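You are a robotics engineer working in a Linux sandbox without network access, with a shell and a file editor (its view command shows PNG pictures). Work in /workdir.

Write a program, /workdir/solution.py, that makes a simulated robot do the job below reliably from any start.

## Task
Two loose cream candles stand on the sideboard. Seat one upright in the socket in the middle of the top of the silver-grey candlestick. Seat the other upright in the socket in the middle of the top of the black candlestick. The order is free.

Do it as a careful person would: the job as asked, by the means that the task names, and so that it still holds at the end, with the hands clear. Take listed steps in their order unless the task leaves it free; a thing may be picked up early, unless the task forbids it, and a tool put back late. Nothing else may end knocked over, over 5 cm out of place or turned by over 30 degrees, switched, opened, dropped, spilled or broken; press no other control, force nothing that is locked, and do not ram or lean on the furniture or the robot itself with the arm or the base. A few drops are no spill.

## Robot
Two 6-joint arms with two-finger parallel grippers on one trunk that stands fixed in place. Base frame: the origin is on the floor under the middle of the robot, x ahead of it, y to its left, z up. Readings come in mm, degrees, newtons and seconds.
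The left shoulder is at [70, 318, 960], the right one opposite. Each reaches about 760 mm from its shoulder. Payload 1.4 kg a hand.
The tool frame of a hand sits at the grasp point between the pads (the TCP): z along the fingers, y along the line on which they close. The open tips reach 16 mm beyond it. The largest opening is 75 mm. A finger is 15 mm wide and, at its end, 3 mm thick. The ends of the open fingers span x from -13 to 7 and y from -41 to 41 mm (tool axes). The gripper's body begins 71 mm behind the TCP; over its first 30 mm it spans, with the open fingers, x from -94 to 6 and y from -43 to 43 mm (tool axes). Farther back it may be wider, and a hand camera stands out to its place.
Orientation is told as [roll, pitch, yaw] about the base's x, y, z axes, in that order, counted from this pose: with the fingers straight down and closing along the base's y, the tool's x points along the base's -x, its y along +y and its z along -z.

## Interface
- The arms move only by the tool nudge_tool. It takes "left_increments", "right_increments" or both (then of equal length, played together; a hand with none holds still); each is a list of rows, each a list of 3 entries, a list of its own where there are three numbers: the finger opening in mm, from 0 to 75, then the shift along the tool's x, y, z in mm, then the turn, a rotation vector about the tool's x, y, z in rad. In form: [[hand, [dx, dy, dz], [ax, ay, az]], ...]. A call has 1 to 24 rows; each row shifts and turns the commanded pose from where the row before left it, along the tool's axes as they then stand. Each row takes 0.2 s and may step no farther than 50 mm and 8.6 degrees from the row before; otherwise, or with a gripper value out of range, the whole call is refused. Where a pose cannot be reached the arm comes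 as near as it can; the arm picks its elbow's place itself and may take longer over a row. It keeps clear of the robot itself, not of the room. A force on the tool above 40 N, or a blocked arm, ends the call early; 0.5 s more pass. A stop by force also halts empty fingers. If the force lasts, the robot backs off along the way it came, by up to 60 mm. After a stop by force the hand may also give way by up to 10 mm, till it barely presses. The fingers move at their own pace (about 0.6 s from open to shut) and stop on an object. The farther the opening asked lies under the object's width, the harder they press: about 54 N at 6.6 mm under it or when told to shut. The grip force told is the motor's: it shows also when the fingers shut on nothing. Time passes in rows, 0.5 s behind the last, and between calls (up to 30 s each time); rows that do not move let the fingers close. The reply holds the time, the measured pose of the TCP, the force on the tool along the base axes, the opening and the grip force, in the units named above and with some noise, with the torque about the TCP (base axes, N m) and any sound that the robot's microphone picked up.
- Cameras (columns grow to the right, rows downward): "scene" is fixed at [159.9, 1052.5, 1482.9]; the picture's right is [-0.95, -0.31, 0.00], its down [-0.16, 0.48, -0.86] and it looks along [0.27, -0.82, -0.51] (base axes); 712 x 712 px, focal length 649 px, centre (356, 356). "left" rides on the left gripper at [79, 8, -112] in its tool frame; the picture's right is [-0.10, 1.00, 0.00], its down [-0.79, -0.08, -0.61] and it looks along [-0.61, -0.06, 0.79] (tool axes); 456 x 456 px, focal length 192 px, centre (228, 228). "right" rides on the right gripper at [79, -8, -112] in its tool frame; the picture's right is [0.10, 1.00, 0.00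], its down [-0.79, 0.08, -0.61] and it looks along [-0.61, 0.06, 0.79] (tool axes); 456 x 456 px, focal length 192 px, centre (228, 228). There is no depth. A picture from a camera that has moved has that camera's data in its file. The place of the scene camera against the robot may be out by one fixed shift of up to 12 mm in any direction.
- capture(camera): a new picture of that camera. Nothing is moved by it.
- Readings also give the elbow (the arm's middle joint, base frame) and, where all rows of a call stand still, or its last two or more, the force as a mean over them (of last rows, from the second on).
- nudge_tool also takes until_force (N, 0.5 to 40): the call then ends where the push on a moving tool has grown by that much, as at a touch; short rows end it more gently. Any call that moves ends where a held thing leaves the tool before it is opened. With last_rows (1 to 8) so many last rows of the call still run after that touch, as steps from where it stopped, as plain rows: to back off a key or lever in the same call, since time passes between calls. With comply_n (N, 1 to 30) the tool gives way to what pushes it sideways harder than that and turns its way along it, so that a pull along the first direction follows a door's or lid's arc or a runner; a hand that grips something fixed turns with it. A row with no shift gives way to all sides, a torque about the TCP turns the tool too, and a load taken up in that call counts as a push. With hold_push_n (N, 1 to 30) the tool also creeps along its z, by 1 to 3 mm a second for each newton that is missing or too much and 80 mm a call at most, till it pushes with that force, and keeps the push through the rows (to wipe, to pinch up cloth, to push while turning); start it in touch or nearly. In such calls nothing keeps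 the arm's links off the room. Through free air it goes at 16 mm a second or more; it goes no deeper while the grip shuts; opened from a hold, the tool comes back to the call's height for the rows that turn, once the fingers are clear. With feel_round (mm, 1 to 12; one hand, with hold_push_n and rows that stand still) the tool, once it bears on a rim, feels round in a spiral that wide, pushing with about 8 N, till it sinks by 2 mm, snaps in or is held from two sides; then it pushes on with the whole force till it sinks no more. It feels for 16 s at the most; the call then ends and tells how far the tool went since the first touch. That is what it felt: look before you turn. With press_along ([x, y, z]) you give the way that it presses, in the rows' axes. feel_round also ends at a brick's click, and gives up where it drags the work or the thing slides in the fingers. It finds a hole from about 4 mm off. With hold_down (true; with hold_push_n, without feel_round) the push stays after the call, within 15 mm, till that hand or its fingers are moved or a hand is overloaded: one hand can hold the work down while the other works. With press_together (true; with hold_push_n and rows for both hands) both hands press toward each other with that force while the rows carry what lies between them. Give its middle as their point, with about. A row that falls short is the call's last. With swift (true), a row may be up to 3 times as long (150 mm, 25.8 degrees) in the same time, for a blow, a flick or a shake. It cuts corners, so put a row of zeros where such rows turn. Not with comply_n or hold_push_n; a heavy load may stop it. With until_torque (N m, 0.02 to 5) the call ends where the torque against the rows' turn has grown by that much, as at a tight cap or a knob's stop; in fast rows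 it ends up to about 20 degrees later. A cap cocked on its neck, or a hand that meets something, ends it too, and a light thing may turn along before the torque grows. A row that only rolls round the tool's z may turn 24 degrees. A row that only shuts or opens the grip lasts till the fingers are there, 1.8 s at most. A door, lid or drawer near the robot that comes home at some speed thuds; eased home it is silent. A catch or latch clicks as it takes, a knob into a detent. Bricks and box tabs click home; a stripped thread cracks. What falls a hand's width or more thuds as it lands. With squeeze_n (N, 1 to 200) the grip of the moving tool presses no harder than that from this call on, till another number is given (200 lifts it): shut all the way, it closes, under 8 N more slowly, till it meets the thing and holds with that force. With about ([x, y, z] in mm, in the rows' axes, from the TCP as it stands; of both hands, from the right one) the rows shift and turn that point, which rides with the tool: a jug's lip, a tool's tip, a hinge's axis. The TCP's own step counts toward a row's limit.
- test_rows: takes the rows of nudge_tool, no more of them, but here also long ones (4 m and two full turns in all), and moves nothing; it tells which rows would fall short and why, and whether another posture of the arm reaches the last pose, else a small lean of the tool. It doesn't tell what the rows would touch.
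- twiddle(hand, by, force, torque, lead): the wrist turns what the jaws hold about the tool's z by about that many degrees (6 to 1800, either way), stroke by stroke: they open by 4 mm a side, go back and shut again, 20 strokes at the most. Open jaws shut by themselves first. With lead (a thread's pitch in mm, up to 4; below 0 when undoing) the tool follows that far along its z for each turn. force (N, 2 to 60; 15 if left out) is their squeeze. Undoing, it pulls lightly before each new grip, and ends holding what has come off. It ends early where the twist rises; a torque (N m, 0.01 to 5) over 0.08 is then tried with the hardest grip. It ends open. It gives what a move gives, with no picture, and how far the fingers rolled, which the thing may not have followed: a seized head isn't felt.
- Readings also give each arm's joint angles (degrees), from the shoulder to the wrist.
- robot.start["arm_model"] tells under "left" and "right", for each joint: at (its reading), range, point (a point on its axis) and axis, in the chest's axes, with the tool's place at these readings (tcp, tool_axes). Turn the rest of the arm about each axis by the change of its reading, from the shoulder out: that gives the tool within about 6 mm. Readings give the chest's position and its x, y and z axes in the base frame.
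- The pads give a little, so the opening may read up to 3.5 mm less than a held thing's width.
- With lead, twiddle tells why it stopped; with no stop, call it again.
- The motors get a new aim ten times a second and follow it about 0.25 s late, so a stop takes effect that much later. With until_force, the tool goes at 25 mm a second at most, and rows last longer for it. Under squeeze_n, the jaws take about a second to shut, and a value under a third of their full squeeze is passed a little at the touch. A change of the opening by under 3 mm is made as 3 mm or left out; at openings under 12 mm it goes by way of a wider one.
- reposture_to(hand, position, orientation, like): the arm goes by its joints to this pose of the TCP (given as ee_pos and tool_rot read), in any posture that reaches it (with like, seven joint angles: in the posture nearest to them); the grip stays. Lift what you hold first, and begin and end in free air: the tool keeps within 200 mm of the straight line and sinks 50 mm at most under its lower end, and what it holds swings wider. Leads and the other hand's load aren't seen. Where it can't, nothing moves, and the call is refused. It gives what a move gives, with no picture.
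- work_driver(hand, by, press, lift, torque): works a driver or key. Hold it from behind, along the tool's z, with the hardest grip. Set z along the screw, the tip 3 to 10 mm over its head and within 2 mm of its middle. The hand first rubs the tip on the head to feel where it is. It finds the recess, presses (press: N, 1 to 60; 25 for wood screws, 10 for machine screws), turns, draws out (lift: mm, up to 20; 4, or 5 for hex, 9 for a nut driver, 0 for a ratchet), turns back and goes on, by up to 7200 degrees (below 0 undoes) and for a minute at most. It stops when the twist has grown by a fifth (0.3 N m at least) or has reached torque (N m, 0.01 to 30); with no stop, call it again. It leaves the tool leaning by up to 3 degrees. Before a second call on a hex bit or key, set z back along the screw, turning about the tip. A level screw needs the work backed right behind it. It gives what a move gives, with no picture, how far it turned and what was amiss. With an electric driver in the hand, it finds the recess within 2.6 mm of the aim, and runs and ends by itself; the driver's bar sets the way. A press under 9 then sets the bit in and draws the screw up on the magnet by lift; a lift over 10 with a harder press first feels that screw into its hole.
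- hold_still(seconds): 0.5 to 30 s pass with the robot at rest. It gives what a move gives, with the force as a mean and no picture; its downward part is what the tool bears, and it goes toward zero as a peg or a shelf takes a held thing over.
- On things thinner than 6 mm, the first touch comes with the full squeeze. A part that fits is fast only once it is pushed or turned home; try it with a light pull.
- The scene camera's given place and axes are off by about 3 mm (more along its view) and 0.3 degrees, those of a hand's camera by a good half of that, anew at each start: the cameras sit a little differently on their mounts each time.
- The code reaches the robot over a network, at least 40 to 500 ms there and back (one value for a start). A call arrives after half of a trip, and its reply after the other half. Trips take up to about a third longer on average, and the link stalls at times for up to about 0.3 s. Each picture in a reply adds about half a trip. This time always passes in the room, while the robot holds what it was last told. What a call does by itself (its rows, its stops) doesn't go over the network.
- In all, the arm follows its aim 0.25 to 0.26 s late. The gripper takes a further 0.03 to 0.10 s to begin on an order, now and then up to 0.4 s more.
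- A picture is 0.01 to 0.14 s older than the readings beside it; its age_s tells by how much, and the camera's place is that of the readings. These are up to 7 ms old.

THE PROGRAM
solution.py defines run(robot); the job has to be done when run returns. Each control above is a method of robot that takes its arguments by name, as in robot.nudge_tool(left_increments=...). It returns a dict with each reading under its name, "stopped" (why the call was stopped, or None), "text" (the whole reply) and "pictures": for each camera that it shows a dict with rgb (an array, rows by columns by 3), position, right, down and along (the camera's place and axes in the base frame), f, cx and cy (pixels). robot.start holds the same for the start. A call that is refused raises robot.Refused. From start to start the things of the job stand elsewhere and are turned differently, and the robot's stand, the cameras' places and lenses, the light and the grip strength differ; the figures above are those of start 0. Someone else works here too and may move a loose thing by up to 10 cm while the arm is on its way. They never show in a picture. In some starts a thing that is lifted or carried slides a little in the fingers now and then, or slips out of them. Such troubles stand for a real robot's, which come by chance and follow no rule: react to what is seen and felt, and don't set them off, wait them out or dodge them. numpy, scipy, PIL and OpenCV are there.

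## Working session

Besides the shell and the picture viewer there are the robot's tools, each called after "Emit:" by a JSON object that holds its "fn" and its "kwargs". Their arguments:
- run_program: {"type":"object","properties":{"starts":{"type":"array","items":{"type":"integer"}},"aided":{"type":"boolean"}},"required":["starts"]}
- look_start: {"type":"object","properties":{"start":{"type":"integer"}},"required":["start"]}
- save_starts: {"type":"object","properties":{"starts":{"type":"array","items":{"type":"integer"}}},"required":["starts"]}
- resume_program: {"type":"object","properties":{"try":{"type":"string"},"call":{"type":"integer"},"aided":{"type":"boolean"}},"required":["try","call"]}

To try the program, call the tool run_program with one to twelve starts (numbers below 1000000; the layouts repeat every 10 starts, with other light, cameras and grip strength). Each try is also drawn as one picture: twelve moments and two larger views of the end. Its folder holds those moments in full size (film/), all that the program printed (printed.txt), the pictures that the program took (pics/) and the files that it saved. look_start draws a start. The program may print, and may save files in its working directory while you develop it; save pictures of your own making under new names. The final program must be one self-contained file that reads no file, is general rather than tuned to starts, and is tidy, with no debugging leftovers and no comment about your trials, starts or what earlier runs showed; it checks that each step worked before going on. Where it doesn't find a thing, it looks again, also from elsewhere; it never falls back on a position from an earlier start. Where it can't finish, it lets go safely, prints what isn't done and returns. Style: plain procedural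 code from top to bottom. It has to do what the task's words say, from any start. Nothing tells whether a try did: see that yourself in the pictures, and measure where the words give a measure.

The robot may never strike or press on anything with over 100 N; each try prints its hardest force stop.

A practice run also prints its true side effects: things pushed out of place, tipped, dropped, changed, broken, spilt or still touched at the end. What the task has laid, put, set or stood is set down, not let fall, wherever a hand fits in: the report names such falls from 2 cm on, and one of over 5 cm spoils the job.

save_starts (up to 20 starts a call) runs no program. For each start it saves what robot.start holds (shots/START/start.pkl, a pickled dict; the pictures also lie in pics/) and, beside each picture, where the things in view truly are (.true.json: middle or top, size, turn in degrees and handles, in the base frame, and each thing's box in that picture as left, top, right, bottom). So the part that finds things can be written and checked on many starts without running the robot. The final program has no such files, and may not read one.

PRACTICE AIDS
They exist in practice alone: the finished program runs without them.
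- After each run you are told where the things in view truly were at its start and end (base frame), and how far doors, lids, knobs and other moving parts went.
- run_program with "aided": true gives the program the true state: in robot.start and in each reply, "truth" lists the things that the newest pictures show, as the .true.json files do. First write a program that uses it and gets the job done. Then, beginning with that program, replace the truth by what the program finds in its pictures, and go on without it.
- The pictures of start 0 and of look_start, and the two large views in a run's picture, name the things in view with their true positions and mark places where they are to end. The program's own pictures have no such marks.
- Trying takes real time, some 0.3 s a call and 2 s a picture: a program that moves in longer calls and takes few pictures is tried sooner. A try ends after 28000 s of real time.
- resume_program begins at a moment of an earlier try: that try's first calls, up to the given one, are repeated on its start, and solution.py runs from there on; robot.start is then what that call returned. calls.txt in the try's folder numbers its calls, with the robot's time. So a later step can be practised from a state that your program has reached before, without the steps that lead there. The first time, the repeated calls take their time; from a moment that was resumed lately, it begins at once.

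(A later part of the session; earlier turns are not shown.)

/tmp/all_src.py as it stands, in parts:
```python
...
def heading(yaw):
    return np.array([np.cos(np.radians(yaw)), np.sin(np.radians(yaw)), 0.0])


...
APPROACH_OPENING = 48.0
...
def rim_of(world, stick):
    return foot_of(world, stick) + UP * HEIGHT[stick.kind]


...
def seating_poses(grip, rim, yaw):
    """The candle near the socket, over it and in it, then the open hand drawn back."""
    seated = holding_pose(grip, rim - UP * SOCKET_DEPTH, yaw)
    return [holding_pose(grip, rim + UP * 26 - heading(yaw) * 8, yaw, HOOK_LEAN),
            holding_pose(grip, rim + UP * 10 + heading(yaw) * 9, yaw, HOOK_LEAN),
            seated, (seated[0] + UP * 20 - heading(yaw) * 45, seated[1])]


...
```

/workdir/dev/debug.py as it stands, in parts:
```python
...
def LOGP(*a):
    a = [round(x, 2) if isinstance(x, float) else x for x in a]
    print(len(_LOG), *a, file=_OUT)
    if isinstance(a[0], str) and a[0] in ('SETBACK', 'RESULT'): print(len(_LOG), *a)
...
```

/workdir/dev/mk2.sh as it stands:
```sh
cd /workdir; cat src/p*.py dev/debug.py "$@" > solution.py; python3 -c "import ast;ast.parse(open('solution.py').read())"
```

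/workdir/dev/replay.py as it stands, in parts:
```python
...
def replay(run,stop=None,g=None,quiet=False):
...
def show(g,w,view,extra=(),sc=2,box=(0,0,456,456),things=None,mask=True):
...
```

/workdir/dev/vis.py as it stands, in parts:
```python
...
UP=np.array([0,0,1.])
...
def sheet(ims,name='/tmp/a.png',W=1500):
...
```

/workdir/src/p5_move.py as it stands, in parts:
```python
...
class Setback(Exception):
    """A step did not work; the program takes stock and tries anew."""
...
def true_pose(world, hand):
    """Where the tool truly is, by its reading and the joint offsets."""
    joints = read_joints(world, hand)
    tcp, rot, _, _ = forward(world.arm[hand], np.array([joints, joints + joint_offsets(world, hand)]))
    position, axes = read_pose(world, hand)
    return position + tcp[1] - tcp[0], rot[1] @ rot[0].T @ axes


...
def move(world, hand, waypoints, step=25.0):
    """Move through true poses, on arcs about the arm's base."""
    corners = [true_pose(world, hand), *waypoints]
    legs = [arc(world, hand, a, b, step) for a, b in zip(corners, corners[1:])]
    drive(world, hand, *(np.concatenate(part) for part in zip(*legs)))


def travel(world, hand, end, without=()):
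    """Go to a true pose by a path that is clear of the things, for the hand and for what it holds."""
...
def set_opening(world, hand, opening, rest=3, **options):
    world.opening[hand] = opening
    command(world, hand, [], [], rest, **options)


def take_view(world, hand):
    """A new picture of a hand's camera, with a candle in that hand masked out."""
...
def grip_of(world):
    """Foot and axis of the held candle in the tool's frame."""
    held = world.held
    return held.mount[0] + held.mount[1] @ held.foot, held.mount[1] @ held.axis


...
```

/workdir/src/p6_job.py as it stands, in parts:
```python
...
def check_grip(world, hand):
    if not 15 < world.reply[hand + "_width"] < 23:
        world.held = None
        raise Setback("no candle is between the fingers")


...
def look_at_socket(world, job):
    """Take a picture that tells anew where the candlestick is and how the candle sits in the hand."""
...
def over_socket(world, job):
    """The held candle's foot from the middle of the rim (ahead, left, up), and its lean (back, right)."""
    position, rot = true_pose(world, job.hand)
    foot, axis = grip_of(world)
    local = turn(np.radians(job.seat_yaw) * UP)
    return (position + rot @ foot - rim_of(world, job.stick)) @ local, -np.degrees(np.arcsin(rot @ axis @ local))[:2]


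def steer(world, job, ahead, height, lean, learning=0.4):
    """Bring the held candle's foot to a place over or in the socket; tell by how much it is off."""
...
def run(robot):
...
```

```bash
cd /workdir && cat src/p5*.py src/p6*.py dev/debug.py dev/e7.py
```

```text
# ---------------------------------------------------------------- moving and looking

class Setback(Exception):
    """A step did not work; the program takes stock and tries anew."""


def read_pose(world, hand):
    return np.array(world.reply[hand + "_ee_pos"], float), orientation(world.reply[hand + "_tool_rot"])


def read_joints(world, hand):
    return np.radians(world.reply[hand + "_joint angles"])[JOINTS]


def true_pose(world, hand):
    """Where the tool truly is, by its reading and the joint offsets."""
    joints = read_joints(world, hand)
    tcp, rot, _, _ = forward(world.arm[hand], np.array([joints, joints + joint_offsets(world, hand)]))
    position, axes = read_pose(world, hand)
    return position + tcp[1] - tcp[0], rot[1] @ rot[0].T @ axes


def command(world, hand, positions, rotations, rest=1, **options):
    """Send the tool through poses in the readings' frame, a row for each, and let it rest."""
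    rows = []
    here, axes = world.aim[hand]
    for position, rot in zip(positions, rotations):
        twist = turn_vector(axes.T @ rot)
        count = 1 + int(max(np.linalg.norm(position - here) / 45, np.degrees(np.linalg.norm(twist)) / 8))
        for _ in range(count):
            rows.append([float(world.opening[hand]), ((position - here) / count @ axes).tolist(), (twist / count).tolist()])
            axes = axes @ turn(twist / count)
        here = position
    rows += [[float(world.opening[hand]), [0.0] * 3, [0.0] * 3]] * rest
    world.aim[hand] = here, axes
    for first in range(0, len(rows), 24):
        world.reply = world.robot.nudge_tool(**{hand + "_increments": rows[first:first + 24]}, **options)
        if world.reply["stopped"]:
            world.aim[hand] = read_pose(world, hand)
            raise Setback("the %s hand was stopped: %s" % (hand, world.reply["stopped"]))
    if np.linalg.norm(read_pose(world, hand)[0] - here) > 25:
        world.aim[hand] = read_pose(world, hand)
        raise Setback("the %s hand did not get where it was sent" % hand)


def drive(world, hand, positions, rotations, learning=0.4):
    """Move through true poses.  Each joint is led by what its friction takes, which is learnt on the way."""
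    arm, lead = world.arm[hand], world.lead[hand]
    position, rot = true_pose(world, hand)
    joints = inverse(arm, np.vstack([position, positions]), np.concatenate([[rot], rotations]))[0]
    forwards = np.clip(0.5 + np.diff(joints, axis=0) / np.radians(0.1), 0, 1)
    joints[1:] += forwards * lead[1] + (1 - forwards) * lead[0]
    tcp, axes = forward(arm, joints - joint_offsets(world, hand))[:2]
    reading = read_pose(world, hand)
    command(world, hand, reading[0] + tcp[1:] - tcp[0], axes[1:] @ axes[0].T @ reading[1])
    position, rot = true_pose(world, hand)
    wanted, reached = inverse(arm, np.array([positions[-1], position]), np.array([rotations[-1], rot]))[0]
    lead += learning * np.array([1 - forwards[-1], forwards[-1]]) * np.clip(wanted - reached, -0.01, 0.01)


def move(world, hand, waypoints, step=25.0):
    """Move through true poses, on arcs about the arm's base."""
    corners = [true_pose(world, hand), *waypoints]
    legs = [arc(world, hand, a, b, step) for a, b in zip(corners, corners[1:])]
    drive(world, hand, *(np.concatenate(part) for part in zip(*legs)))


def travel(world, hand, end, without=()):
    """Go to a true pose by a path that is clear of the things, for the hand and for what it holds."""
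    balls = hand_balls(hand, max(world.opening[hand], 20))
    if world.held:
        foot, axis = grip_of(world)
        balls = np.vstack([balls, [(*(foot + axis * h), 11) for h in (8, 24, 40)]])
    path = find_path(world, hand, true_pose(world, hand), end, balls, obstacles(world, hand, without))
    if path is None:
        raise Setback("no clear path for the %s hand" % hand)
    move(world, hand, path[1:])


def set_opening(world, hand, opening, rest=3, **options):
    world.opening[hand] = opening
    command(world, hand, [], [], rest, **options)


def take_view(world, hand):
    """A new picture of a hand's camera, with a candle in that hand masked out."""
    picture = world.robot.capture(camera=hand)["pictures"][hand]
    view = make_view(picture, hand, read_joints(world, hand), read_pose(world, hand), world.reply[hand + "_width"])
    view.hand_mask = view.mask.copy()
    if world.held and world.held.hand == hand:
        paint_thing(view.mask, view, "candle", world.held.foot, world.held.axis)
    world.view[hand] = view
    return view


def grip_of(world):
    """Foot and axis of the held candle in the tool's frame."""
    held = world.held
    return held.mount[0] + held.mount[1] @ held.foot, held.mount[1] @ held.axis


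def lookout(hand, number):
    """Poses above and before the sideboard from which a hand's camera overlooks it."""
    x, y, z, pitch, yaw = [(290, 290, 1140, 48, -15), (300, 170, 1140, 48, -30), (320, 200, 1125, 52, 0),
                           (300, 260, 1135, 50, -45)][number]
    return np.array([x, y * SIDE[hand], z], float), hand_axes(pitch, yaw * SIDE[hand])


def leave_start(world, hand):
    """Back away from the sideboard before rising, since leaves may hang beside the fingers."""
    position, rot = true_pose(world, hand)
    yaw = bearing(world, hand, position)
    back = np.linalg.norm((position - world.arm[hand].point[0])[:2]) - 175
    world.opening[hand] = APPROACH_OPENING
    clear = pulled_in(world, hand, (position, rot), max(back, 0), position[2] + 10)
    raised = pulled_in(world, hand, (position, hand_axes(30, yaw)), max(back - 25, 0), 1080)
    move(world, hand, [clear, raised, lookout(hand, 0)])


def survey(world, hands):
    """Look over the sideboard with the hands' cameras."""
    for hand in hands:
        for number in (0, 1, 2, 3):
            move(world, hand, [lookout(hand, number)])
            loose = 2 - bool(world.held) - sum(thing.filled for thing in world.things)
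            study(world, take_view(world, hand), {"black": 1, "candle": loose, "silver": 1})
        move(world, hand, [lookout(hand, 0)])
    LOGP('things', [(t.kind, t.seen, foot_of(world, t)[:2].round()) for t in world.things])


# ---------------------------------------------------------------- the job

def camera_mount(world, view):
    """Place and axes of a view's camera in the tool's frame."""
    place, camera, _ = true_camera(world, view)
    position, rot = true_pose(world, view.hand)
    return (place - position) @ rot, rot.T @ camera


def measure_held(world, view, mask, along, across, swing):
    """Fit the held candle; it may have slid along its axis, shifted across it and swung about the pads' axis."""
    held = world.held
    pads = held.mount[1][1]
    lever = held.foot + held.mount[0] @ held.mount[1]
    modes = [np.r_[held.axis * along, 0, 0, 0], np.radians(swing) * np.r_[np.cross(pads, lever), pads],
             np.radians(across) * np.r_[0, 0, 0, np.cross(pads, held.axis)]]
    cov = sum(np.outer(mode, mode) for mode in modes) + np.linalg.inv(pose_prior(across, 0.1))
    return fit_outline(view, mask, "candle", held.foot, held.axis, np.linalg.inv(cov), (4, 3, 2, 1.5, 1.5))


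def check_grip(world, hand):
    if not 15 < world.reply[hand + "_width"] < 23:
        world.held = None
        raise Setback("no candle is between the fingers")


def take_candle(world, job):
    hand, candle = job.hand, job.candle
    set_opening(world, hand, APPROACH_OPENING, 1)
    travel(world, hand, taking_poses(job.grip, foot_of(world, candle), job.take_yaw)[0])
    if not study(world, take_view(world, hand), {})[candle.index]:
        raise Setback("the candle is not where it was")
    move(world, hand, taking_poses(job.grip, foot_of(world, candle), job.take_yaw)[1:], 12.0)
    for attempt in range(4):
        view = take_view(world, hand)
        if not study(world, view, {})[candle.index]:
            raise Setback("the candle is not between the fingers")
        wanted, now = holding_pose(job.grip, foot_of(world, candle), job.take_yaw), true_pose(world, hand)
        shift, twist = wanted[0] - now[0], turn_vector(wanted[1] @ now[1].T)
        LOGP('grasp err', shift @ hand_axes(90, job.take_yaw), np.degrees(twist))
        if attempt == 3 or (abs(shift @ now[1][:, 1]) < 1.2 and np.linalg.norm(shift) < 3.5):
            break
        move(world, hand, [wanted])
    set_opening(world, hand, 0, 7, squeeze_n=50)
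    check_grip(world, hand)
    view = take_view(world, hand)
    foot, axis, _ = expected_pose(world, view, candle)
    world.things.remove(candle)
    world.held = held = SimpleNamespace(hand=hand, mount=camera_mount(world, view), foot=foot, axis=axis)
    fit = measure_held(world, view, view.hand_mask, 0.1, 2.0, 0.5)
    LOGP('closed', fit.foot - held.foot, np.degrees(fit.axis - held.axis), fit.support)
    held.foot, held.axis = fit.foot, fit.axis
    position, rot = true_pose(world, hand)
    move(world, hand, [(position + UP * 20, rot)], 8.0)
    check_grip(world, hand)
    view = take_view(world, hand)
    fit = measure_held(world, view, view.hand_mask, 1.0, 0.15, 1.0)
    LOGP('lifted', *grip_of(world), fit.foot - held.foot, np.degrees(fit.axis - held.axis), fit.support)
    held.foot, held.axis = fit.foot, fit.axis


def look_at_socket(world, job):
    """Take a picture that tells anew where the candlestick is and how the candle sits in the hand."""
    hand, held = job.hand, world.held
    view = take_view(world, hand)
    let_joints_wander(world, view)
    seen = recognise(world, view, job.stick, view.mask)
    held.mount = camera_mount(world, view)
    mask = view.hand_mask.copy()
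    paint_thing(mask, view, job.stick.kind, *expected_pose(world, view, job.stick)[:2])
    fit = measure_held(world, view, mask, 3, 0.3, 5)
    camera = true_camera(world, view)[1]
    local = turn(np.radians(job.seat_yaw) * UP)
    LOGP('look', seen, *over_socket(world, job), 'loose fit', (camera @ (fit.foot - held.foot)) @ local, np.degrees(camera @ (fit.axis - held.axis)) @ local, fit.support)
    if not seen:
        raise Setback("the candlestick is not where it was")


def over_socket(world, job):
    """The held candle's foot from the middle of the rim (ahead, left, up), and its lean (back, right)."""
    position, rot = true_pose(world, job.hand)
    foot, axis = grip_of(world)
    local = turn(np.radians(job.seat_yaw) * UP)
    return (position + rot @ foot - rim_of(world, job.stick)) @ local, -np.degrees(np.arcsin(rot @ axis @ local))[:2]


def steer(world, job, ahead, height, lean, learning=0.4):
    """Bring the held candle's foot to a place over or in the socket; tell by how much it is off."""
    foot = rim_of(world, job.stick) + heading(job.seat_yaw) * ahead + UP * height
    position, rot = holding_pose(grip_of(world), foot, job.seat_yaw, lean)
    drive(world, job.hand, position[None], rot[None], learning)
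    check_grip(world, job.hand)
    error = np.concatenate(over_socket(world, job)) - [ahead, 0, height, lean, 0]
    LOGP('   ', np.array([ahead, height, lean]), error[:4], np.degrees(world.lead[job.hand])[:, 1:4].ravel())
    return error[:3]


def seat_candle(world, job):
    hand, stick = job.hand, job.stick
    travel(world, hand, seating_poses(grip_of(world), rim_of(world, stick), job.seat_yaw)[0])
    check_grip(world, hand)
    look_at_socket(world, job)
    glide(world, job, 10, 14, HOOK_LEAN, 12, 0)
    look_at_socket(world, job)
    glide(world, job, 8, 7, HOOK_LEAN, 3, 0)
    look_at_socket(world, job)
    glide(world, job, 5, 2.3, HOOK_LEAN, 1.5, 0)
    press = read_pose(world, hand)[0][2] - world.aim[hand][0][2] + 5
    glide(world, job, -1.2, 0.8, HOOK_LEAN, 1.5, 1, press)
    take_view(world, hand)
    glide(world, job, 0, -2.8, 13, 1.5, 0, press)
    glide(world, job, 0.2, -5, 6, 1.5, 0, press)
    take_view(world, hand)
    glide(world, job, 0, -9, 0, 2, 0, press)
    offset = glide(world, job, 0, -16, 0, 2.5, 1, press)
    take_view(world, hand)
    LOGP('RESULT', stick.kind, offset)
    if offset[2] > -10:
        glide(world, job, 0, 12, 0, 6, 0)
        raise Setback("the candle did not go in")
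    set_opening(world, hand, APPROACH_OPENING)
    world.held = None
    stick.filled = True
    position, rot = true_pose(world, hand)
    move(world, hand, [(position + UP * 20 - heading(job.seat_yaw) * 45, rot)], 12.0)
    take_view(world, hand)


def run(robot):
    world = new_world(robot.start)
    world.robot, world.reply, world.held, world.view = robot, robot.start, None, {}
    world.aim = {hand: read_pose(world, hand) for hand in HANDS}
    world.opening = {hand: robot.start[hand + "_width"] for hand in HANDS}
    world.lead = {hand: np.radians([[-0.2, -0.6, -0.7, -0.6, -0.3, -0.2], [0.2, 0.6, 0.3, 0.4, 0.3, 0.2]]) for hand in HANDS}
    for hand in HANDS:
        leave_start(world, hand)
    survey(world, HANDS)
    for _ in range(5):
        sticks = [t for t in world.things if t.kind != "candle" and not t.filled]
        if not sticks:
            break
        try:
            if not world.held:
                job = plan_next(world, things_of(world, "candle"), sticks)
                if job is None:
                    LOGP('no job')
                    return
                LOGP('JOB', job.hand, job.stick.kind, foot_of(world, job.candle), job.grip[0], job.take_yaw, job.seat_yaw, job.cost)
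                take_candle(world, job)
            else:
                job.stick = things_of(world, job.stick.kind)[0]
                job.seat_yaw = best_yaw(world, job.hand, grip_of(world), job.stick, seating_poses, ())[1]
            seat_candle(world, job)
            travel(world, job.hand, lookout(job.hand, 0))
        except Setback as trouble:
            LOGP('SETBACK', trouble)
            position, rot = true_pose(world, job.hand)
            move(world, job.hand, [(position + UP * 30 - unit(rot[:, 2] * [1, 1, 0]) * 30, rot)])
            travel(world, job.hand, lookout(job.hand, 0))
            survey(world, [job.hand])


# ---- dev only
import pickle, traceback
np.set_printoptions(suppress=True, linewidth=200, precision=1)
_LOG = []
_OUT = open('trace.txt', 'w', buffering=1)
def LOGP(*a):
    a = [round(x, 2) if isinstance(x, float) else x for x in a]
    print(len(_LOG), *a, file=_OUT)
    if isinstance(a[0], str) and a[0] in ('SETBACK', 'RESULT'): print(len(_LOG), *a)
class _Spy:
    def __init__(s, robot): s._r = robot; s.start = robot.start; s.Refused = robot.Refused; _LOG.append(('start', {}, robot.start))
    def __getattr__(s, name):
        def call(**k):
            r = getattr(s._r, name)(**k); _LOG.append((name, k, r)); return r
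        return call
_run = run
def run(robot):
    try: _run(_Spy(robot))
    except Exception: print(traceback.format_exc()[-500:])
    finally: pickle.dump(_LOG, open('log.pkl', 'wb'))
TAIL=[(-1.5,-3.5,10),(-1,-4.7,7.5),(-.5,-6.5,5),(0,-9,2.5),(0,-12,0),(0,-15.5,0)]
STRAT={
 'A':[(8,16,20),(7,10,20),None,(6,6,20),(5,3,20),(3,1.5,20),(1,.5,20),(-1,-.5,18),(-2,-1.5,15),(-2,-2.5,12.5)]+TAIL,
 'B':[(8,16,15),(7,10,15),None,(6,6,15),(5,3,15),(4,.5,15),(2,-.5,15),(0,-1.5,15),(-2,-2.5,14),(-2,-3,12)]+TAIL,
 'C':[(3,16,14),(2.5,10,14),None,(2.5,6,14),(2.5,3,14),(2,.5,14),(.5,-1.5,14),(-1,-3,13)]+TAIL,
}
def stick_now(world,job):
    view=take_view(world,job.hand)
    foot,axis,sl=expected_pose(world,view,job.stick)
    fit=fit_outline(view,view.mask,job.stick.kind,foot,axis,pose_prior(1,1.5),(4,3,2,1.5,1.5))
    cam=true_camera(world,view)[1]; local=turn(np.radians(job.seat_yaw)*UP)
    H=HEIGHT[job.stick.kind]
    LOGP('stick moved',cam@(fit.foot+H*fit.axis-foot-H*axis)@local,fit.support)
def seat_candle(world,job):
    hand,stick=job.hand,job.stick
    order=list('ABC'*2); k=int(world.robot.start['left_ee_pos'][0]*10)%3; order=order[k:]+order[:k]
    travel(world,hand,seating_poses(grip_of(world),rim_of(world,stick),job.seat_yaw)[0])
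    look_at_socket(world,job)
    for n,name in enumerate(order):
        path=STRAT[name]
        move(world,hand,[holding_pose(grip_of(world),rim_of(world,stick)+UP*22+heading(job.seat_yaw)*path[0][0],job.seat_yaw,path[0][2])],10)
        ok=True
        for j,p in enumerate(path):
            if p is None: look_at_socket(world,job); continue
            e=steer(world,job,*p,learning=.4*(p[1]>2))
            if j==0: look_at_socket(world,job)
            if p[1]<0 and e[2]>5: ok=False; break
        stick_now(world,job)
        LOGP('RES',name,stick.kind,ok,over_socket(world,job)[0])
        print(name+'-+'[ok],end=' ')
        position,rot=true_pose(world,hand)
        move(world,hand,[(position+UP*(18-over_socket(world,job)[0][2]),rot)],6)
    raise SystemExit
def run(robot):
    try: _run(_Spy(robot))
    except SystemExit: print()
    except Exception: print(traceback.format_exc()[-500:])
    finally: pickle.dump(_LOG, open('log.pkl', 'wb'))
```

```bash
cd /workdir && python3 - <<'E'
import re
s=open('src/p6_job.py').read()
a=s.index('def seat_candle'); b=s.index('def run(robot)')
new='''# Steps (ahead of the socket's middle, above its rim, lean) that hook the foot in, straighten and lower the candle.
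HOOKS = ([(6, 6, 15), (5, 3, 15), (4, 0.5, 15), (2, -0.5, 15), (0, -1.5, 15), (-2, -2.5, 14), (-2, -3, 12)],
         [(6, 6, 20), (5, 3, 20), (3, 1.5, 20), (1, 0.5, 20), (-1, -0.5, 18), (-2, -1.5, 15), (-2, -2.5, 12.5)])
LOWERING = [(-1.5, -3.5, 10), (-1, -4.7, 7.5), (-0.5, -6.5, 5), (0, -9, 2.5), (0, -12, 0), (0, -15.5, 0)]


def seat_candle(world, job):
    hand, stick = job.hand, job.stick
    travel(world, hand, seating_poses(grip_of(world), rim_of(world, stick), job.seat_yaw)[0])
    check_grip(world, hand)
    look_at_socket(world, job)
    for hook in HOOKS * 2:
        for ahead, height in (8, 22), (8, 16), (7, 10):
            steer(world, job, ahead, height, hook[0][2])
            if height < 20:
                look_at_socket(world, job)
        for ahead, height, lean in hook + LOWERING:
            error = steer(world, job, ahead, height, lean, 0.4 * (height > 2))
            if height < 0 and error[2] > 6:
                break
        depth = -over_socket(world, job)[0][2]
        LOGP('RESULT', stick.kind, over_socket(world, job)[0])
        take_view(world, hand)
        if depth > 10:
            break
        position, rot = true_pose(world, hand)
        move(world, hand, [(position + UP * (18 + depth), rot)], 6.0)
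    else:
        raise Setback("the candle did not go in")
    set_opening(world, hand, APPROACH_OPENING)
    world.held = None
    stick.filled = True
    position, rot = true_pose(world, hand)
    move(world, hand, [(position + UP * 20 - heading(job.seat_yaw) * 45, rot)], 12.0)
    take_view(world, hand)


'''
open('src/p6_job.py','w').write(s[:a]+new+s[b:])
E
sh dev/mk2.sh; cat dev/replay.py dev/vis.py | head -150
```

```text
import sys, pickle, glob, numpy as np
sys.path.insert(0,'/workdir/dev')
import vis
np.set_printoptions(suppress=True, linewidth=200, precision=1)
class End(BaseException): pass
class Refused(Exception): pass
def load():
    g={}
    src=''.join(open(f).read() for f in sorted(glob.glob('/workdir/src/p*.py')))
    open('/tmp/all_src.py','w').write(src)
    exec(compile(src,'/tmp/all_src.py','exec'),g)
    return g
class Mock:
    Refused=Refused
    def __init__(s,log,stop=None): s.log=log; s.i=1; s.start=log[0][2]; s.stop=stop or len(log)
    def __getattr__(s,name):
        def call(**k):
            if s.i>=s.stop: raise End()
            n,kk,r=s.log[s.i]
            if n!=name: print('diverged at',s.i,n,name); raise End()
            s.i+=1
            return r
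        return call
def replay(run,stop=None,g=None,quiet=False):
    g=g or load()
    log=pickle.load(open(glob.glob('/workdir/runs/%s*/log.pkl'%run)[0],'rb'))
    m=Mock(log,stop)
    g['LOGP']=(lambda *a:None) if quiet else (lambda *a: print(m.i,*[round(x,2) if isinstance(x,float) else x for x in a]))
    nw=g['new_world']; box={}
    def new_world(start): box['w']=nw(start); return box['w']
    g['new_world']=new_world; g['_mock']=m
    try: g['run'](m)
    except End: pass
    except g['Setback'] as e: print('Setback',e)
    g['new_world']=nw
    return g,box['w'],log
def show(g,w,view,extra=(),sc=2,box=(0,0,456,456),things=None,mask=True):
    qs=[np.zeros((0,2))]
    for t in (w.things if things is None else things):
        f,a,_=g['expected_pose'](w,view,t)
        p,s,n=g['placed_outline'](view,t.kind,f,a,3.0,True); qs[0]=np.vstack([qs[0],s[p[:,2]>20]])
    for kind,f,a in extra:
        p,s,n=g['placed_outline'](view,kind,f,a,3.0,True); qs.append(s[p[:,2]>20])
    rgb=view.rgb.copy()
    if mask: 
        import cv2
        e=cv2.dilate(view.mask,np.ones((2,2),np.uint8))-view.mask; rgb[e>0]=(0,255,255)
    qs=[q[(np.abs(q)<1000).all(1)] for q in qs]
    return vis.draw(np.clip(rgb,0,255),qs,box,sc,flip=True)
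import numpy as np, cv2
from scipy.spatial.transform import Rotation as Rot
from scipy.ndimage import map_coordinates, gaussian_filter
from scipy.optimize import least_squares
UP=np.array([0,0,1.])
def stick(H,a=(34.7,0,24.8,12.6,7.05,20.1,12.55,0.5,6.25,36.4,17.8,16.05,13.4,10.4)):
    return np.array([(a[0],a[1]),(a[2],a[3]),(a[4],a[5]),(a[6],(H-16)*a[7]),(a[8],H-a[9]),(a[10],H-a[11]),(a[12],H-a[11]+.01),(a[12],H),(a[13],H+.001)],float)
CANDLE=np.array([(10,0),(10,75.)])
def cam_of(p):
    R=np.array([p['right'],p['down'],p['along']],float).T
    U,_,V=np.linalg.svd(R)
    return dict(p=np.array(p['position'],float),R=U@V,f=p['f'],c=np.array([p['cx'],p['cy']])-0.5)
def project(cam,P):
    Q=(P-cam['p'])@cam['R']
    return cam['f']*Q[...,:2]/np.maximum(Q[...,2:],1)+cam['c']
def frame(foot,axis,eye):
    e=eye-foot; h=e@axis; u=e-h*axis; d=np.linalg.norm(u); u=u/d
    return np.array([u,np.cross(axis,u),axis]).T,d,h
def outline(prof,d,h,step=2.0,rings=None):
    """points in object frame (x to the eye); returns seg index i, fraction t, azimuth, kind"""
    out=[]
    lim=[]
    for i in range(len(prof)-1):
        (r0,h0),(r1,h1)=prof[i],prof[i+1]
        if h1-h0<0.1: lim.append(np.pi if h>h0 else 0); continue
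        s=(r1-r0)/(h1-h0); c=(r0+s*(h-h0))/d
        a=np.arccos(np.clip(c,-1,1)); lim.append(a)
        if abs(c)<1:
            n=max(2,int(np.hypot(r1-r0,h1-h0)/step))
            for t in (np.arange(n)+.5)/n:
                out+= [(i,t,a,0),(i,t,-a,0)]
    lim=[np.pi if h<prof[0,1] else 0]+lim+[np.pi if h>prof[-1,1] else 0]
    for i in (rings if rings is not None else range(len(prof))):
        n=int(2*np.pi*prof[i,0]/step)
        for a in (np.arange(n)+.5)/n*2*np.pi-np.pi:
            f=int(abs(a)<lim[i])+int(abs(a)<lim[i+1])
            if f: out.append((min(i,len(prof)-2),float(i==len(prof)-1),a,f))
    o=np.array(out)
    P,T=points(prof,o)
    ray=np.array([d,0,h])-P; ray/=np.linalg.norm(ray,axis=1)[:,None]
    S=P[:,None]+ray[:,None]*np.arange(1.5,70,1.5)[None,:,None]
    hid=(np.hypot(S[...,0],S[...,1])<np.interp(S[...,2],prof[:,1],prof[:,0],left=-1,right=-1)-.3).any(1)
    return o[~hid]
def points(prof,o):
    i=o[:,0].astype(int); t=o[:,1:2]; a=o[:,2]
    rh=prof[i]*(1-t)+prof[i+1]*t; dd=prof[i+1]-prof[i]
    P=np.c_[rh[:,0]*np.cos(a),rh[:,0]*np.sin(a),rh[:,1]]
    T=np.where(o[:,3:4]==0,np.c_[dd[:,0]*np.cos(a),dd[:,0]*np.sin(a),dd[:,1]],np.c_[-np.sin(a),np.cos(a),0*a])
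    return P,T/np.linalg.norm(T,axis=1)[:,None]
def img_outline(cam,prof,foot,axis=UP,step=2.0,rings=None,o=None):
    F,d,h=frame(foot,axis,cam['p'])
    if o is None: o=outline(prof,d,h,step,rings)
    P,T=points(prof,o)
    q=project(cam,foot+P@F.T); t=project(cam,foot+(P+.1*T)@F.T)-q
    n=np.c_[t[:,1],-t[:,0]]; n/=np.linalg.norm(n,axis=1)[:,None]+1e-12
    return o,q,n
def gray(rgb): return rgb.astype(np.float32)@np.array([.3,.45,.25],np.float32)
def edges(g,q,n,w):
    s=np.arange(-w-1,w+1.01,.25)
    X=q[:,None]+n[:,None]*s[None,:,None]
    v=map_coordinates(g,[X[...,1],X[...,0]],order=3,mode='nearest',prefilter=False)
    D=np.abs(v[:,4:]-v[:,:-4]); s=s[2:-2]
    k=np.clip(np.argmax(D*np.exp(-.5*(s/w/1.2)**2),1),1,len(s)-2); i=np.arange(len(q))
    a,b,c=D[i,k-1],D[i,k],D[i,k+1]
    off=s[k]+.25*np.clip(.5*(a-c)/np.minimum(a-2*b+c,-1e-6),-3,3)
    ok=(np.abs(off)<w)&(q>2).all(1)&(q<g.shape[0]-3).all(1)
    return off,b*ok
def draw(rgb,qs,box=None,sc=4,flip=False,gamma=.7):
    if box is None:
        a=np.vstack(qs); box=np.r_[a.min(0)-8,a.max(0)+8]
    x0,y0,x1,y1=np.clip(np.array(box).astype(int),0,rgb.shape[0])
    im=(255*(rgb[y0:y1,x0:x1]/255.)**gamma).astype(np.uint8)
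    im=cv2.resize(im,None,fx=sc,fy=sc,interpolation=cv2.INTER_CUBIC)
        for u,v in q: cv2.circle(im,(int((u-x0+.5)*sc*16-8),int((v-y0+.5)*sc*16-8)),12,[(255,0,0),(0,255,0),(0,128,255),(255,255,0)][k%4],-1,cv2.LINE_AA,4)
    return im[::-1,::-1] if flip else im
def sheet(ims,name='/tmp/a.png',W=1500):
    from PIL import Image
    x=y=hh=0; pos=[]
    for i in ims:
        if x+i.shape[1]>W and x: x=0;y+=hh+4;hh=0
        pos.append((x,y)); x+=i.shape[1]+4; hh=max(hh,i.shape[0])
    S=Image.new('RGB',(min(W,max(p[0]+i.shape[1] for p,i in zip(pos,ims))),y+hh))
    for p,i in zip(pos,ims): S.paste(Image.fromarray(np.ascontiguousarray(i)),p)
    S.save(name)
```

Emit:
{"fn": "run_program", "kwargs": {"starts": [60,61,62,63,64,65,66,67,68,69]}}

```text
start 60: the program ran to its end; ended at 128 s after 89 calls; force stops 0; side effects: none; picture: runs/013_start60/film.png
truly, at the start (base frame, mm): candle middle [441.0, 383.0, 917.0], turned -172.0 degrees; candlestick middle [561.0, 437.0, 948.0], turned -1.0 degrees; candle middle [559.0, 186.0, 917.0], turned -32.0 degrees; candlestick middle [452.0, 77.0, 973.0], turned 82.0 degrees; potted orchid middle [561.0, -270.0, 1053.0], turned -90.0 degrees; sideboard top drawer middle [513.0, -250.0, 651.0], slid to 0.0 (shut 0.0, open 300.0); round ornament middle [550.0, 700.0, 965.0], turned -90.0 degrees; candlestick middle [520.0, -650.0, 938.0], turned -90.0 degrees; candle middle [520.0, -650.0, 1017.0], turned -90.0 degrees
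truly, at the end (base frame, mm): candle middle [562.0, 438.0, 1038.0], turned -170.0 degrees; candlestick middle [561.0, 437.0, 948.0], turned -1.0 degrees; candle middle [452.0, 77.0, 1088.0], turned -51.0 degrees; candlestick middle [452.0, 77.0, 973.0], turned 82.0 degrees; potted orchid middle [561.0, -270.0, 1053.0], turned -90.0 degrees; candle middle [520.0, -650.0, 1017.0], turned -90.0 degrees
truly, parts that move: sideboard top drawer slides from 0 (shut) to 300 (open) mm: 0 at the start, 0 to 0 on the way, 0 at the end
51 RESULT black [  0.5  -0.9 -14.9]
85 RESULT silver [  0.5   1.2 -15.6]

start 61: the program ran to its end; ended at 145 s after 90 calls; force stops 0; side effects: none; picture: runs/013_start61/film.png
truly, at the start (base frame, mm): candle middle [500.0, 86.0, 917.0], turned -108.0 degrees; candlestick middle [399.0, 141.0, 948.0], turned 63.0 degrees; candle middle [405.0, 18.0, 917.0], turned 63.0 degrees; candlestick middle [566.0, -164.0, 973.0], turned -140.0 degrees; potted orchid middle [462.0, -426.0, 1053.0], turned -90.0 degrees; sideboard top drawer middle [513.0, -250.0, 651.0], slid to 0.0 (shut 0.0, open 300.0); candlestick middle [520.0, -650.0, 938.0], turned -90.0 degrees
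truly, at the end (base frame, mm): candle middle [400.0, 141.0, 1038.0], turned -104.0 degrees; candlestick middle [399.0, 141.0, 948.0], turned 63.0 degrees; candle middle [567.0, -164.0, 1088.0], turned 38.0 degrees; candlestick middle [566.0, -164.0, 973.0], turned -140.0 degrees; potted orchid middle [462.0, -426.0, 1053.0], turned -90.0 degrees; candle middle [520.0, -650.0, 1017.0], turned -90.0 degrees
truly, parts that move: sideboard top drawer slides from 0 (shut) to 300 (open) mm: 0 at the start, 0 to 0 on the way, 0 at the end
52 RESULT black [  1.8   0.8 -15.7]
86 RESULT silver [  1.1   1.6 -15.7]

start 62: the program ran to its end; ended at 148 s after 90 calls; force stops 0; side effects: none; picture: runs/013_start62/film.png
truly, at the start (base frame, mm): candle middle [443.0, 335.0, 917.0], turned 113.0 degrees; candlestick middle [552.0, 185.0, 948.0], turned -166.0 degrees; candle middle [458.0, 177.0, 917.0], turned -99.0 degrees; candlestick middle [455.0, 79.0, 973.0], turned 100.0 degrees; potted orchid middle [561.0, -295.0, 1053.0], turned -90.0 degrees; sideboard top drawer middle [513.0, -200.0, 651.0], slid to 0.0 (shut 0.0, open 300.0); candlestick middle [520.0, -600.0, 938.0], turned -90.0 degrees; candle middle [520.0, -600.0, 1017.0], turned -90.0 degrees
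truly, at the end (base frame, mm): candle middle [551.0, 185.0, 1038.0], turned 97.0 degrees; candlestick middle [552.0, 185.0, 948.0], turned -166.0 degrees; candle middle [455.0, 79.0, 1088.0], turned -96.0 degrees; candlestick middle [455.0, 79.0, 973.0], turned 100.0 degrees; potted orchid middle [561.0, -295.0, 1053.0], turned -90.0 degrees; candle middle [520.0, -600.0, 1017.0], turned -90.0 degrees
truly, parts that move: sideboard top drawer slides from 0 (shut) to 300 (open) mm: 0 at the start, 0 to 0 on the way, 0 at the end
52 RESULT black [  1.3  -1.4 -11.7]
86 RESULT silver [ -0.   -1.8 -13.7]

start 63: the program ran to its end; ended at 118 s after 88 calls; force stops 0; side effects: none; picture: runs/013_start63/film.png
truly, at the start (base frame, mm): candle middle [425.0, 211.0, 917.0], turned 6.0 degrees; candlestick middle [498.0, 293.0, 948.0], turned 96.0 degrees; candle middle [391.0, -33.0, 917.0], turned -146.0 degrees; candlestick middle [490.0, -46.0, 973.0], turned 139.0 degrees; potted orchid middle [463.0, -426.0, 1053.0], turned -90.0 degrees; sideboard top drawer middle [513.0, -250.0, 651.0], slid to 0.0 (shut 0.0, open 300.0); candlestick middle [520.0, -650.0, 938.0], turned -90.0 degrees; candle middle [520.0, -650.0, 1017.0], turned -90.0 degrees
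truly, at the end (base frame, mm): candle middle [499.0, 293.0, 1038.0], turned 21.0 degrees; candlestick middle [498.0, 293.0, 948.0], turned 96.0 degrees; candle middle [490.0, -46.0, 1088.0], turned -175.0 degrees; candlestick middle [490.0, -46.0, 973.0], turned 139.0 degrees; potted orchid middle [463.0, -426.0, 1053.0], turned -90.0 degrees; candle middle [520.0, -650.0, 1017.0], turned -90.0 degrees
truly, parts that move: sideboard top drawer slides from 0 (shut) to 300 (open) mm: 0 at the start, 0 to 0 on the way, 0 at the end
50 RESULT silver [  1.3  -0.1 -14.3]
84 RESULT black [  1.2   0.2 -14.7]

start 64: the program ran to its end; ended at 141 s after 89 calls; force stops 0; side effects: none; picture: runs/013_start64/film.png
truly, at the start (base frame, mm): candle middle [448.0, 78.0, 917.0], turned -63.0 degrees; candlestick middle [468.0, 217.0, 948.0], turned 30.0 degrees; candle middle [442.0, 133.0, 917.0], turned -33.0 degrees; candlestick middle [437.0, -78.0, 973.0], turned 116.0 degrees; potted orchid middle [561.0, -348.0, 1053.0], turned -90.0 degrees; sideboard top drawer middle [513.0, -300.0, 651.0], slid to 0.0 (shut 0.0, open 300.0); round ornament middle [550.0, 650.0, 965.0], turned -90.0 degrees
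truly, at the end (base frame, mm): candle middle [468.0, 218.0, 1038.0], turned -51.0 degrees; candlestick middle [468.0, 217.0, 948.0], turned 30.0 degrees; candle middle [438.0, -78.0, 1088.0], turned -86.0 degrees; candlestick middle [437.0, -78.0, 973.0], turned 116.0 degrees; potted orchid middle [561.0, -348.0, 1053.0], turned -90.0 degrees
truly, parts that move: sideboard top drawer slides from 0 (shut) to 300 (open) mm: 0 at the start, 0 to 0 on the way, 0 at the end
50 RESULT black [  0.2   0.4 -14.4]
85 RESULT silver [  1.3   0.7 -14. ]

start 65: the program ran to its end; ended at 156 s after 123 calls; force stops 0; side effects: none; picture: runs/013_start65/film.png
truly, at the start (base frame, mm): candle middle [414.0, 108.0, 917.0], turned -14.0 degrees; candlestick middle [617.0, 29.0, 948.0], turned 177.0 degrees; candle middle [355.0, -163.0, 917.0], turned 145.0 degrees; candlestick middle [536.0, -126.0, 973.0], turned -124.0 degrees; potted orchid middle [511.0, -514.0, 1053.0], turned -90.0 degrees; candle middle [470.0, -700.0, 1017.0], turned -90.0 degrees; candlestick middle [470.0, -700.0, 938.0], turned -90.0 degrees; round ornament middle [500.0, 650.0, 965.0], turned -90.0 degrees
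truly, at the end (base frame, mm): candle middle [617.0, 30.0, 1038.0], turned -5.0 degrees; candlestick middle [617.0, 29.0, 948.0], turned 177.0 degrees; candle middle [536.0, -126.0, 1088.0], turned 135.0 degrees; candlestick middle [536.0, -126.0, 973.0], turned -124.0 degrees; potted orchid middle [511.0, -514.0, 1053.0], turned -90.0 degrees
truly, parts that move: sideboard top drawer slides from 0 (shut) to 300 (open) mm: 0 at the start, 0 to 0 on the way, 0 at the end
50 RESULT silver [ 0.9 -1.8  0.7]
70 RESULT silver [  1.4  -1.3 -15.1]
88 SETBACK the candlestick is not where it was
119 RESULT black [  0.2  -0.3 -13.4]

start 66: the program ran to its end; ended at 123 s after 88 calls; force stops 0; side effects: none; picture: runs/013_start66/film.png
truly, at the start (base frame, mm): candle middle [420.0, 189.0, 917.0], turned 64.0 degrees; candlestick middle [512.0, 270.0, 948.0], turned -47.0 degrees; candle middle [484.0, 52.0, 917.0], turned 137.0 degrees; candlestick middle [519.0, -62.0, 973.0], turned 138.0 degrees; potted orchid middle [561.0, -363.0, 1053.0], turned -90.0 degrees; sideboard top drawer middle [513.0, -250.0, 651.0], slid to 0.0 (shut 0.0, open 300.0); candlestick middle [520.0, -650.0, 938.0], turned -90.0 degrees; candle middle [520.0, -650.0, 1017.0], turned -90.0 degrees
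truly, at the end (base frame, mm): candle middle [512.0, 270.0, 1038.0], turned 76.0 degrees; candlestick middle [512.0, 270.0, 948.0], turned -47.0 degrees; candle middle [519.0, -61.0, 1088.0], turned 125.0 degrees; candlestick middle [519.0, -62.0, 973.0], turned 138.0 degrees; potted orchid middle [561.0, -363.0, 1053.0], turned -90.0 degrees; candle middle [520.0, -650.0, 1017.0], turned -90.0 degrees
truly, parts that move: sideboard top drawer slides from 0 (shut) to 300 (open) mm: 0 at the start, 0 to 0 on the way, 0 at the end
50 RESULT silver [ -0.1   0.4 -14.9]
84 RESULT black [  1.4  -0.8 -15. ]

start 67: the program ran to its end; ended at 172 s after 117 calls; force stops 0; side effects: candle is still touched; picture: runs/013_start67/film.png
truly, at the start (base frame, mm): candle middle [619.0, 291.0, 917.0], turned -53.0 degrees; candlestick middle [664.0, 382.0, 948.0], turned -39.0 degrees; candle middle [549.0, 28.0, 917.0], turned 89.0 degrees; candlestick middle [635.0, -39.0, 973.0], turned -72.0 degrees; potted orchid middle [611.0, -333.0, 1053.0], turned -90.0 degrees; sideboard top drawer middle [563.0, -300.0, 651.0], slid to 0.0 (shut 0.0, open 300.0)
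truly, at the end (base frame, mm): candle middle [664.0, 382.0, 1038.0], turned -46.0 degrees; candlestick middle [664.0, 382.0, 948.0], turned -39.0 degrees; candle middle [300.0, -289.0, 1119.0], turned 72.0 degrees; candlestick middle [635.0, -39.0, 973.0], turned -72.0 degrees; potted orchid middle [611.0, -333.0, 1053.0], turned -90.0 degrees
truly, parts that move: sideboard top drawer slides from 0 (shut) to 300 (open) mm: 0 at the start, 0 to 0 on the way, 0 at the end
50 RESULT silver [  1.5  -0.6 -14.1]
68 SETBACK the candlestick is not where it was
81 SETBACK the candlestick is not where it was
94 SETBACK the candlestick is not where it was
107 SETBACK the candlestick is not where it was

start 68: the program ran to its end; ended at 202 s after 97 calls; force stops 0; side effects: candle is still touched; picture: runs/013_start68/film.png
truly, at the start (base frame, mm): candle middle [360.0, 42.0, 917.0], turned 174.0 degrees; candlestick middle [706.0, 200.0, 948.0], turned 62.0 degrees; candle middle [453.0, -223.0, 917.0], turned 27.0 degrees; candlestick middle [535.0, -106.0, 973.0], turned 95.0 degrees; potted orchid middle [561.0, -468.0, 1053.0], turned -90.0 degrees; sideboard top drawer middle [513.0, -250.0, 651.0], slid to 0.0 (shut 0.0, open 300.0)
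truly, at the end (base frame, mm): candle middle [286.0, 289.0, 1107.0], turned -172.0 degrees; candlestick middle [706.0, 200.0, 948.0], turned 62.0 degrees; candle middle [453.0, -223.0, 917.0], turned 27.0 degrees; candlestick middle [535.0, -106.0, 973.0], turned 95.0 degrees; potted orchid middle [561.0, -468.0, 1053.0], turned -90.0 degrees; candle middle [520.0, -650.0, 1017.0], turned -90.0 degrees
truly, parts that move: sideboard top drawer slides from 0 (shut) to 300 (open) mm: 0 at the start, 0 to 0 on the way, 0 at the end
35 SETBACK the candlestick is not where it was
48 SETBACK the candlestick is not where it was
61 SETBACK the candlestick is not where it was
74 SETBACK the candlestick is not where it was
87 SETBACK the candlestick is not where it was

start 69: the program ran to its end; ended at 115 s after 90 calls; force stops 0; side effects: none; picture: runs/013_start69/film.png
truly, at the start (base frame, mm): candle middle [504.0, 58.0, 917.0], turned 168.0 degrees; candlestick middle [533.0, 288.0, 948.0], turned -42.0 degrees; candle middle [464.0, -31.0, 917.0], turned -161.0 degrees; candlestick middle [545.0, -40.0, 973.0], turned 45.0 degrees; potted orchid middle [513.0, -426.0, 1053.0], turned -90.0 degrees; sideboard top drawer middle [513.0, -250.0, 651.0], slid to 0.0 (shut 0.0, open 300.0); candlestick middle [520.0, -650.0, 938.0], turned -90.0 degrees; candle middle [520.0, -650.0, 1017.0], turned -90.0 degrees
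truly, at the end (base frame, mm): candle middle [534.0, 288.0, 1038.0], turned -162.0 degrees; candlestick middle [533.0, 288.0, 948.0], turned -42.0 degrees; candle middle [545.0, -40.0, 1088.0], turned -160.0 degrees; candlestick middle [545.0, -40.0, 973.0], turned 45.0 degrees; potted orchid middle [513.0, -426.0, 1053.0], turned -90.0 degrees
truly, parts that move: sideboard top drawer slides from 0 (shut) to 300 (open) mm: 0 at the start, 0 to 0 on the way, 0 at the end
52 RESULT silver [  2.2  -0.6 -13.9]
86 RESULT black [  0.7   1.  -13.6]
```

```bash
cd /workdir && head -c 2500 runs/013_start67/trace.txt | head -5; grep -n -E "JOB|look|SETBACK|things" runs/013_start67/trace.txt | cut -c1-200; cat > /tmp/t5.py <<'E'
import sys; sys.path.insert(0,'/workdir/dev')
from replay import *
ims=[]
for run,stop in [('013_start67',68),('013_start68',35),('013_start65',88),('013_start66',31)]:
    g,w,log=replay(run,stop,quiet=True)
    hand=w.held.hand
    v=w.view[hand]
    print(run,[ (t.kind,t.missed) for t in w.things])
    ims.append(show(g,w,v,extra=[('candle',w.held.foot,w.held.axis)],sc=2,box=(60,60,420,420)))
vis.sheet(ims)
E
python3 /tmp/t5.py
```

```text
21 things [('black', 8, array([625., -45.])), ('candle', 8, array([612., 287.])), ('silver', 7, array([659., 378.])), ('candle', 6, array([539.,  23.]))]
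21 JOB left silver [612.3 287.1 881.2] [34.4 -0.  24.1] -1.35 7.42 0.89
26 grasp err [ 0.8 -0.6  2. ] [-0.   0.2  0.1]
28 closed [1.6 0.1 0. ] [ 1.5 -0.1 -0.1] 0.92
30 lifted [37.3  0.5 24.9] [-0.8  0.  -0.6] [ 0.  -0.1 -0.1] [-0.1  0.   0. ] 0.9
1:21 things [('black', 8, array([625., -45.])), ('candle', 8, array([612., 287.])), ('silver', 7, array([659., 378.])), ('candle', 6, array([539.,  23.]))]
2:21 JOB left silver [612.3 287.1 881.2] [34.4 -0.  24.1] -1.35 7.42 0.89
6:32 look True [-7.6 -0.8 21.1] [14. -0.] loose fit [-0.7  0.1 -0.4] [ 0.7 -0.2  0.2] 1.0
9:35 look True [ 7.2 -0.1 16. ] [15.   0.1] loose fit [-0.7  0.2 -0.4] [ 0.7 -0.2  0.2] 1.0
11:37 look True [ 5.5 -0.1  7.5] [14.4  0.1] loose fit [-0.1  0.2 -0.3] [-0.2 -0.3 -0. ] 1.0
26:55 JOB right black [539.3  21.1 880.5] [57.7 -0.  23.3] 33.8 24.02 4.35
31:68 look None [-8.6  1.2 19.4] [13.8  0.1] loose fit [ 1.1 -0.2  0.4] [-1.1  0.2 -0.3] 0.96
32:68 SETBACK the candlestick is not where it was
33:79 things [('black', 15, array([622., -50.])), ('silver', 19, array([658., 373.]))]
34:81 look None [-9.5 -0.3 27.5] [14.9 -0.1] loose fit [-0.2 -0.4 -0.6] [-0.3  0.3 -0.1] 0.97
35:81 SETBACK the candlestick is not where it was
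36:92 things [('black', 19, array([622., -50.])), ('silver', 23, array([658., 373.]))]
37:94 look None [-10.3   0.9  26.3] [14.9  0.1] loose fit [-0.5 -0.5 -0.6] [0.2 0.4 0. ] 0.96
38:94 SETBACK the candlestick is not where it was
39:105 things [('black', 23, array([622., -50.])), ('silver', 27, array([658., 373.]))]
40:107 look None [-9.4  1.  28.5] [15.3  0.1] loose fit [-0.4 -0.5 -0.6] [-0.   0.4 -0. ] 0.97
41:107 SETBACK the candlestick is not where it was
42:118 things [('black', 27, array([622., -50.])), ('silver', 31, array([658., 373.]))]
013_start67 [('black', 0), ('silver', 0)]
013_start68 [('black', 0), ('candle', 0), ('silver', 0)]
013_start65 [('black', np.int64(0)), ('silver', 0)]
013_start66 [('black', 0), ('candle', 0), ('silver', 0)]
```

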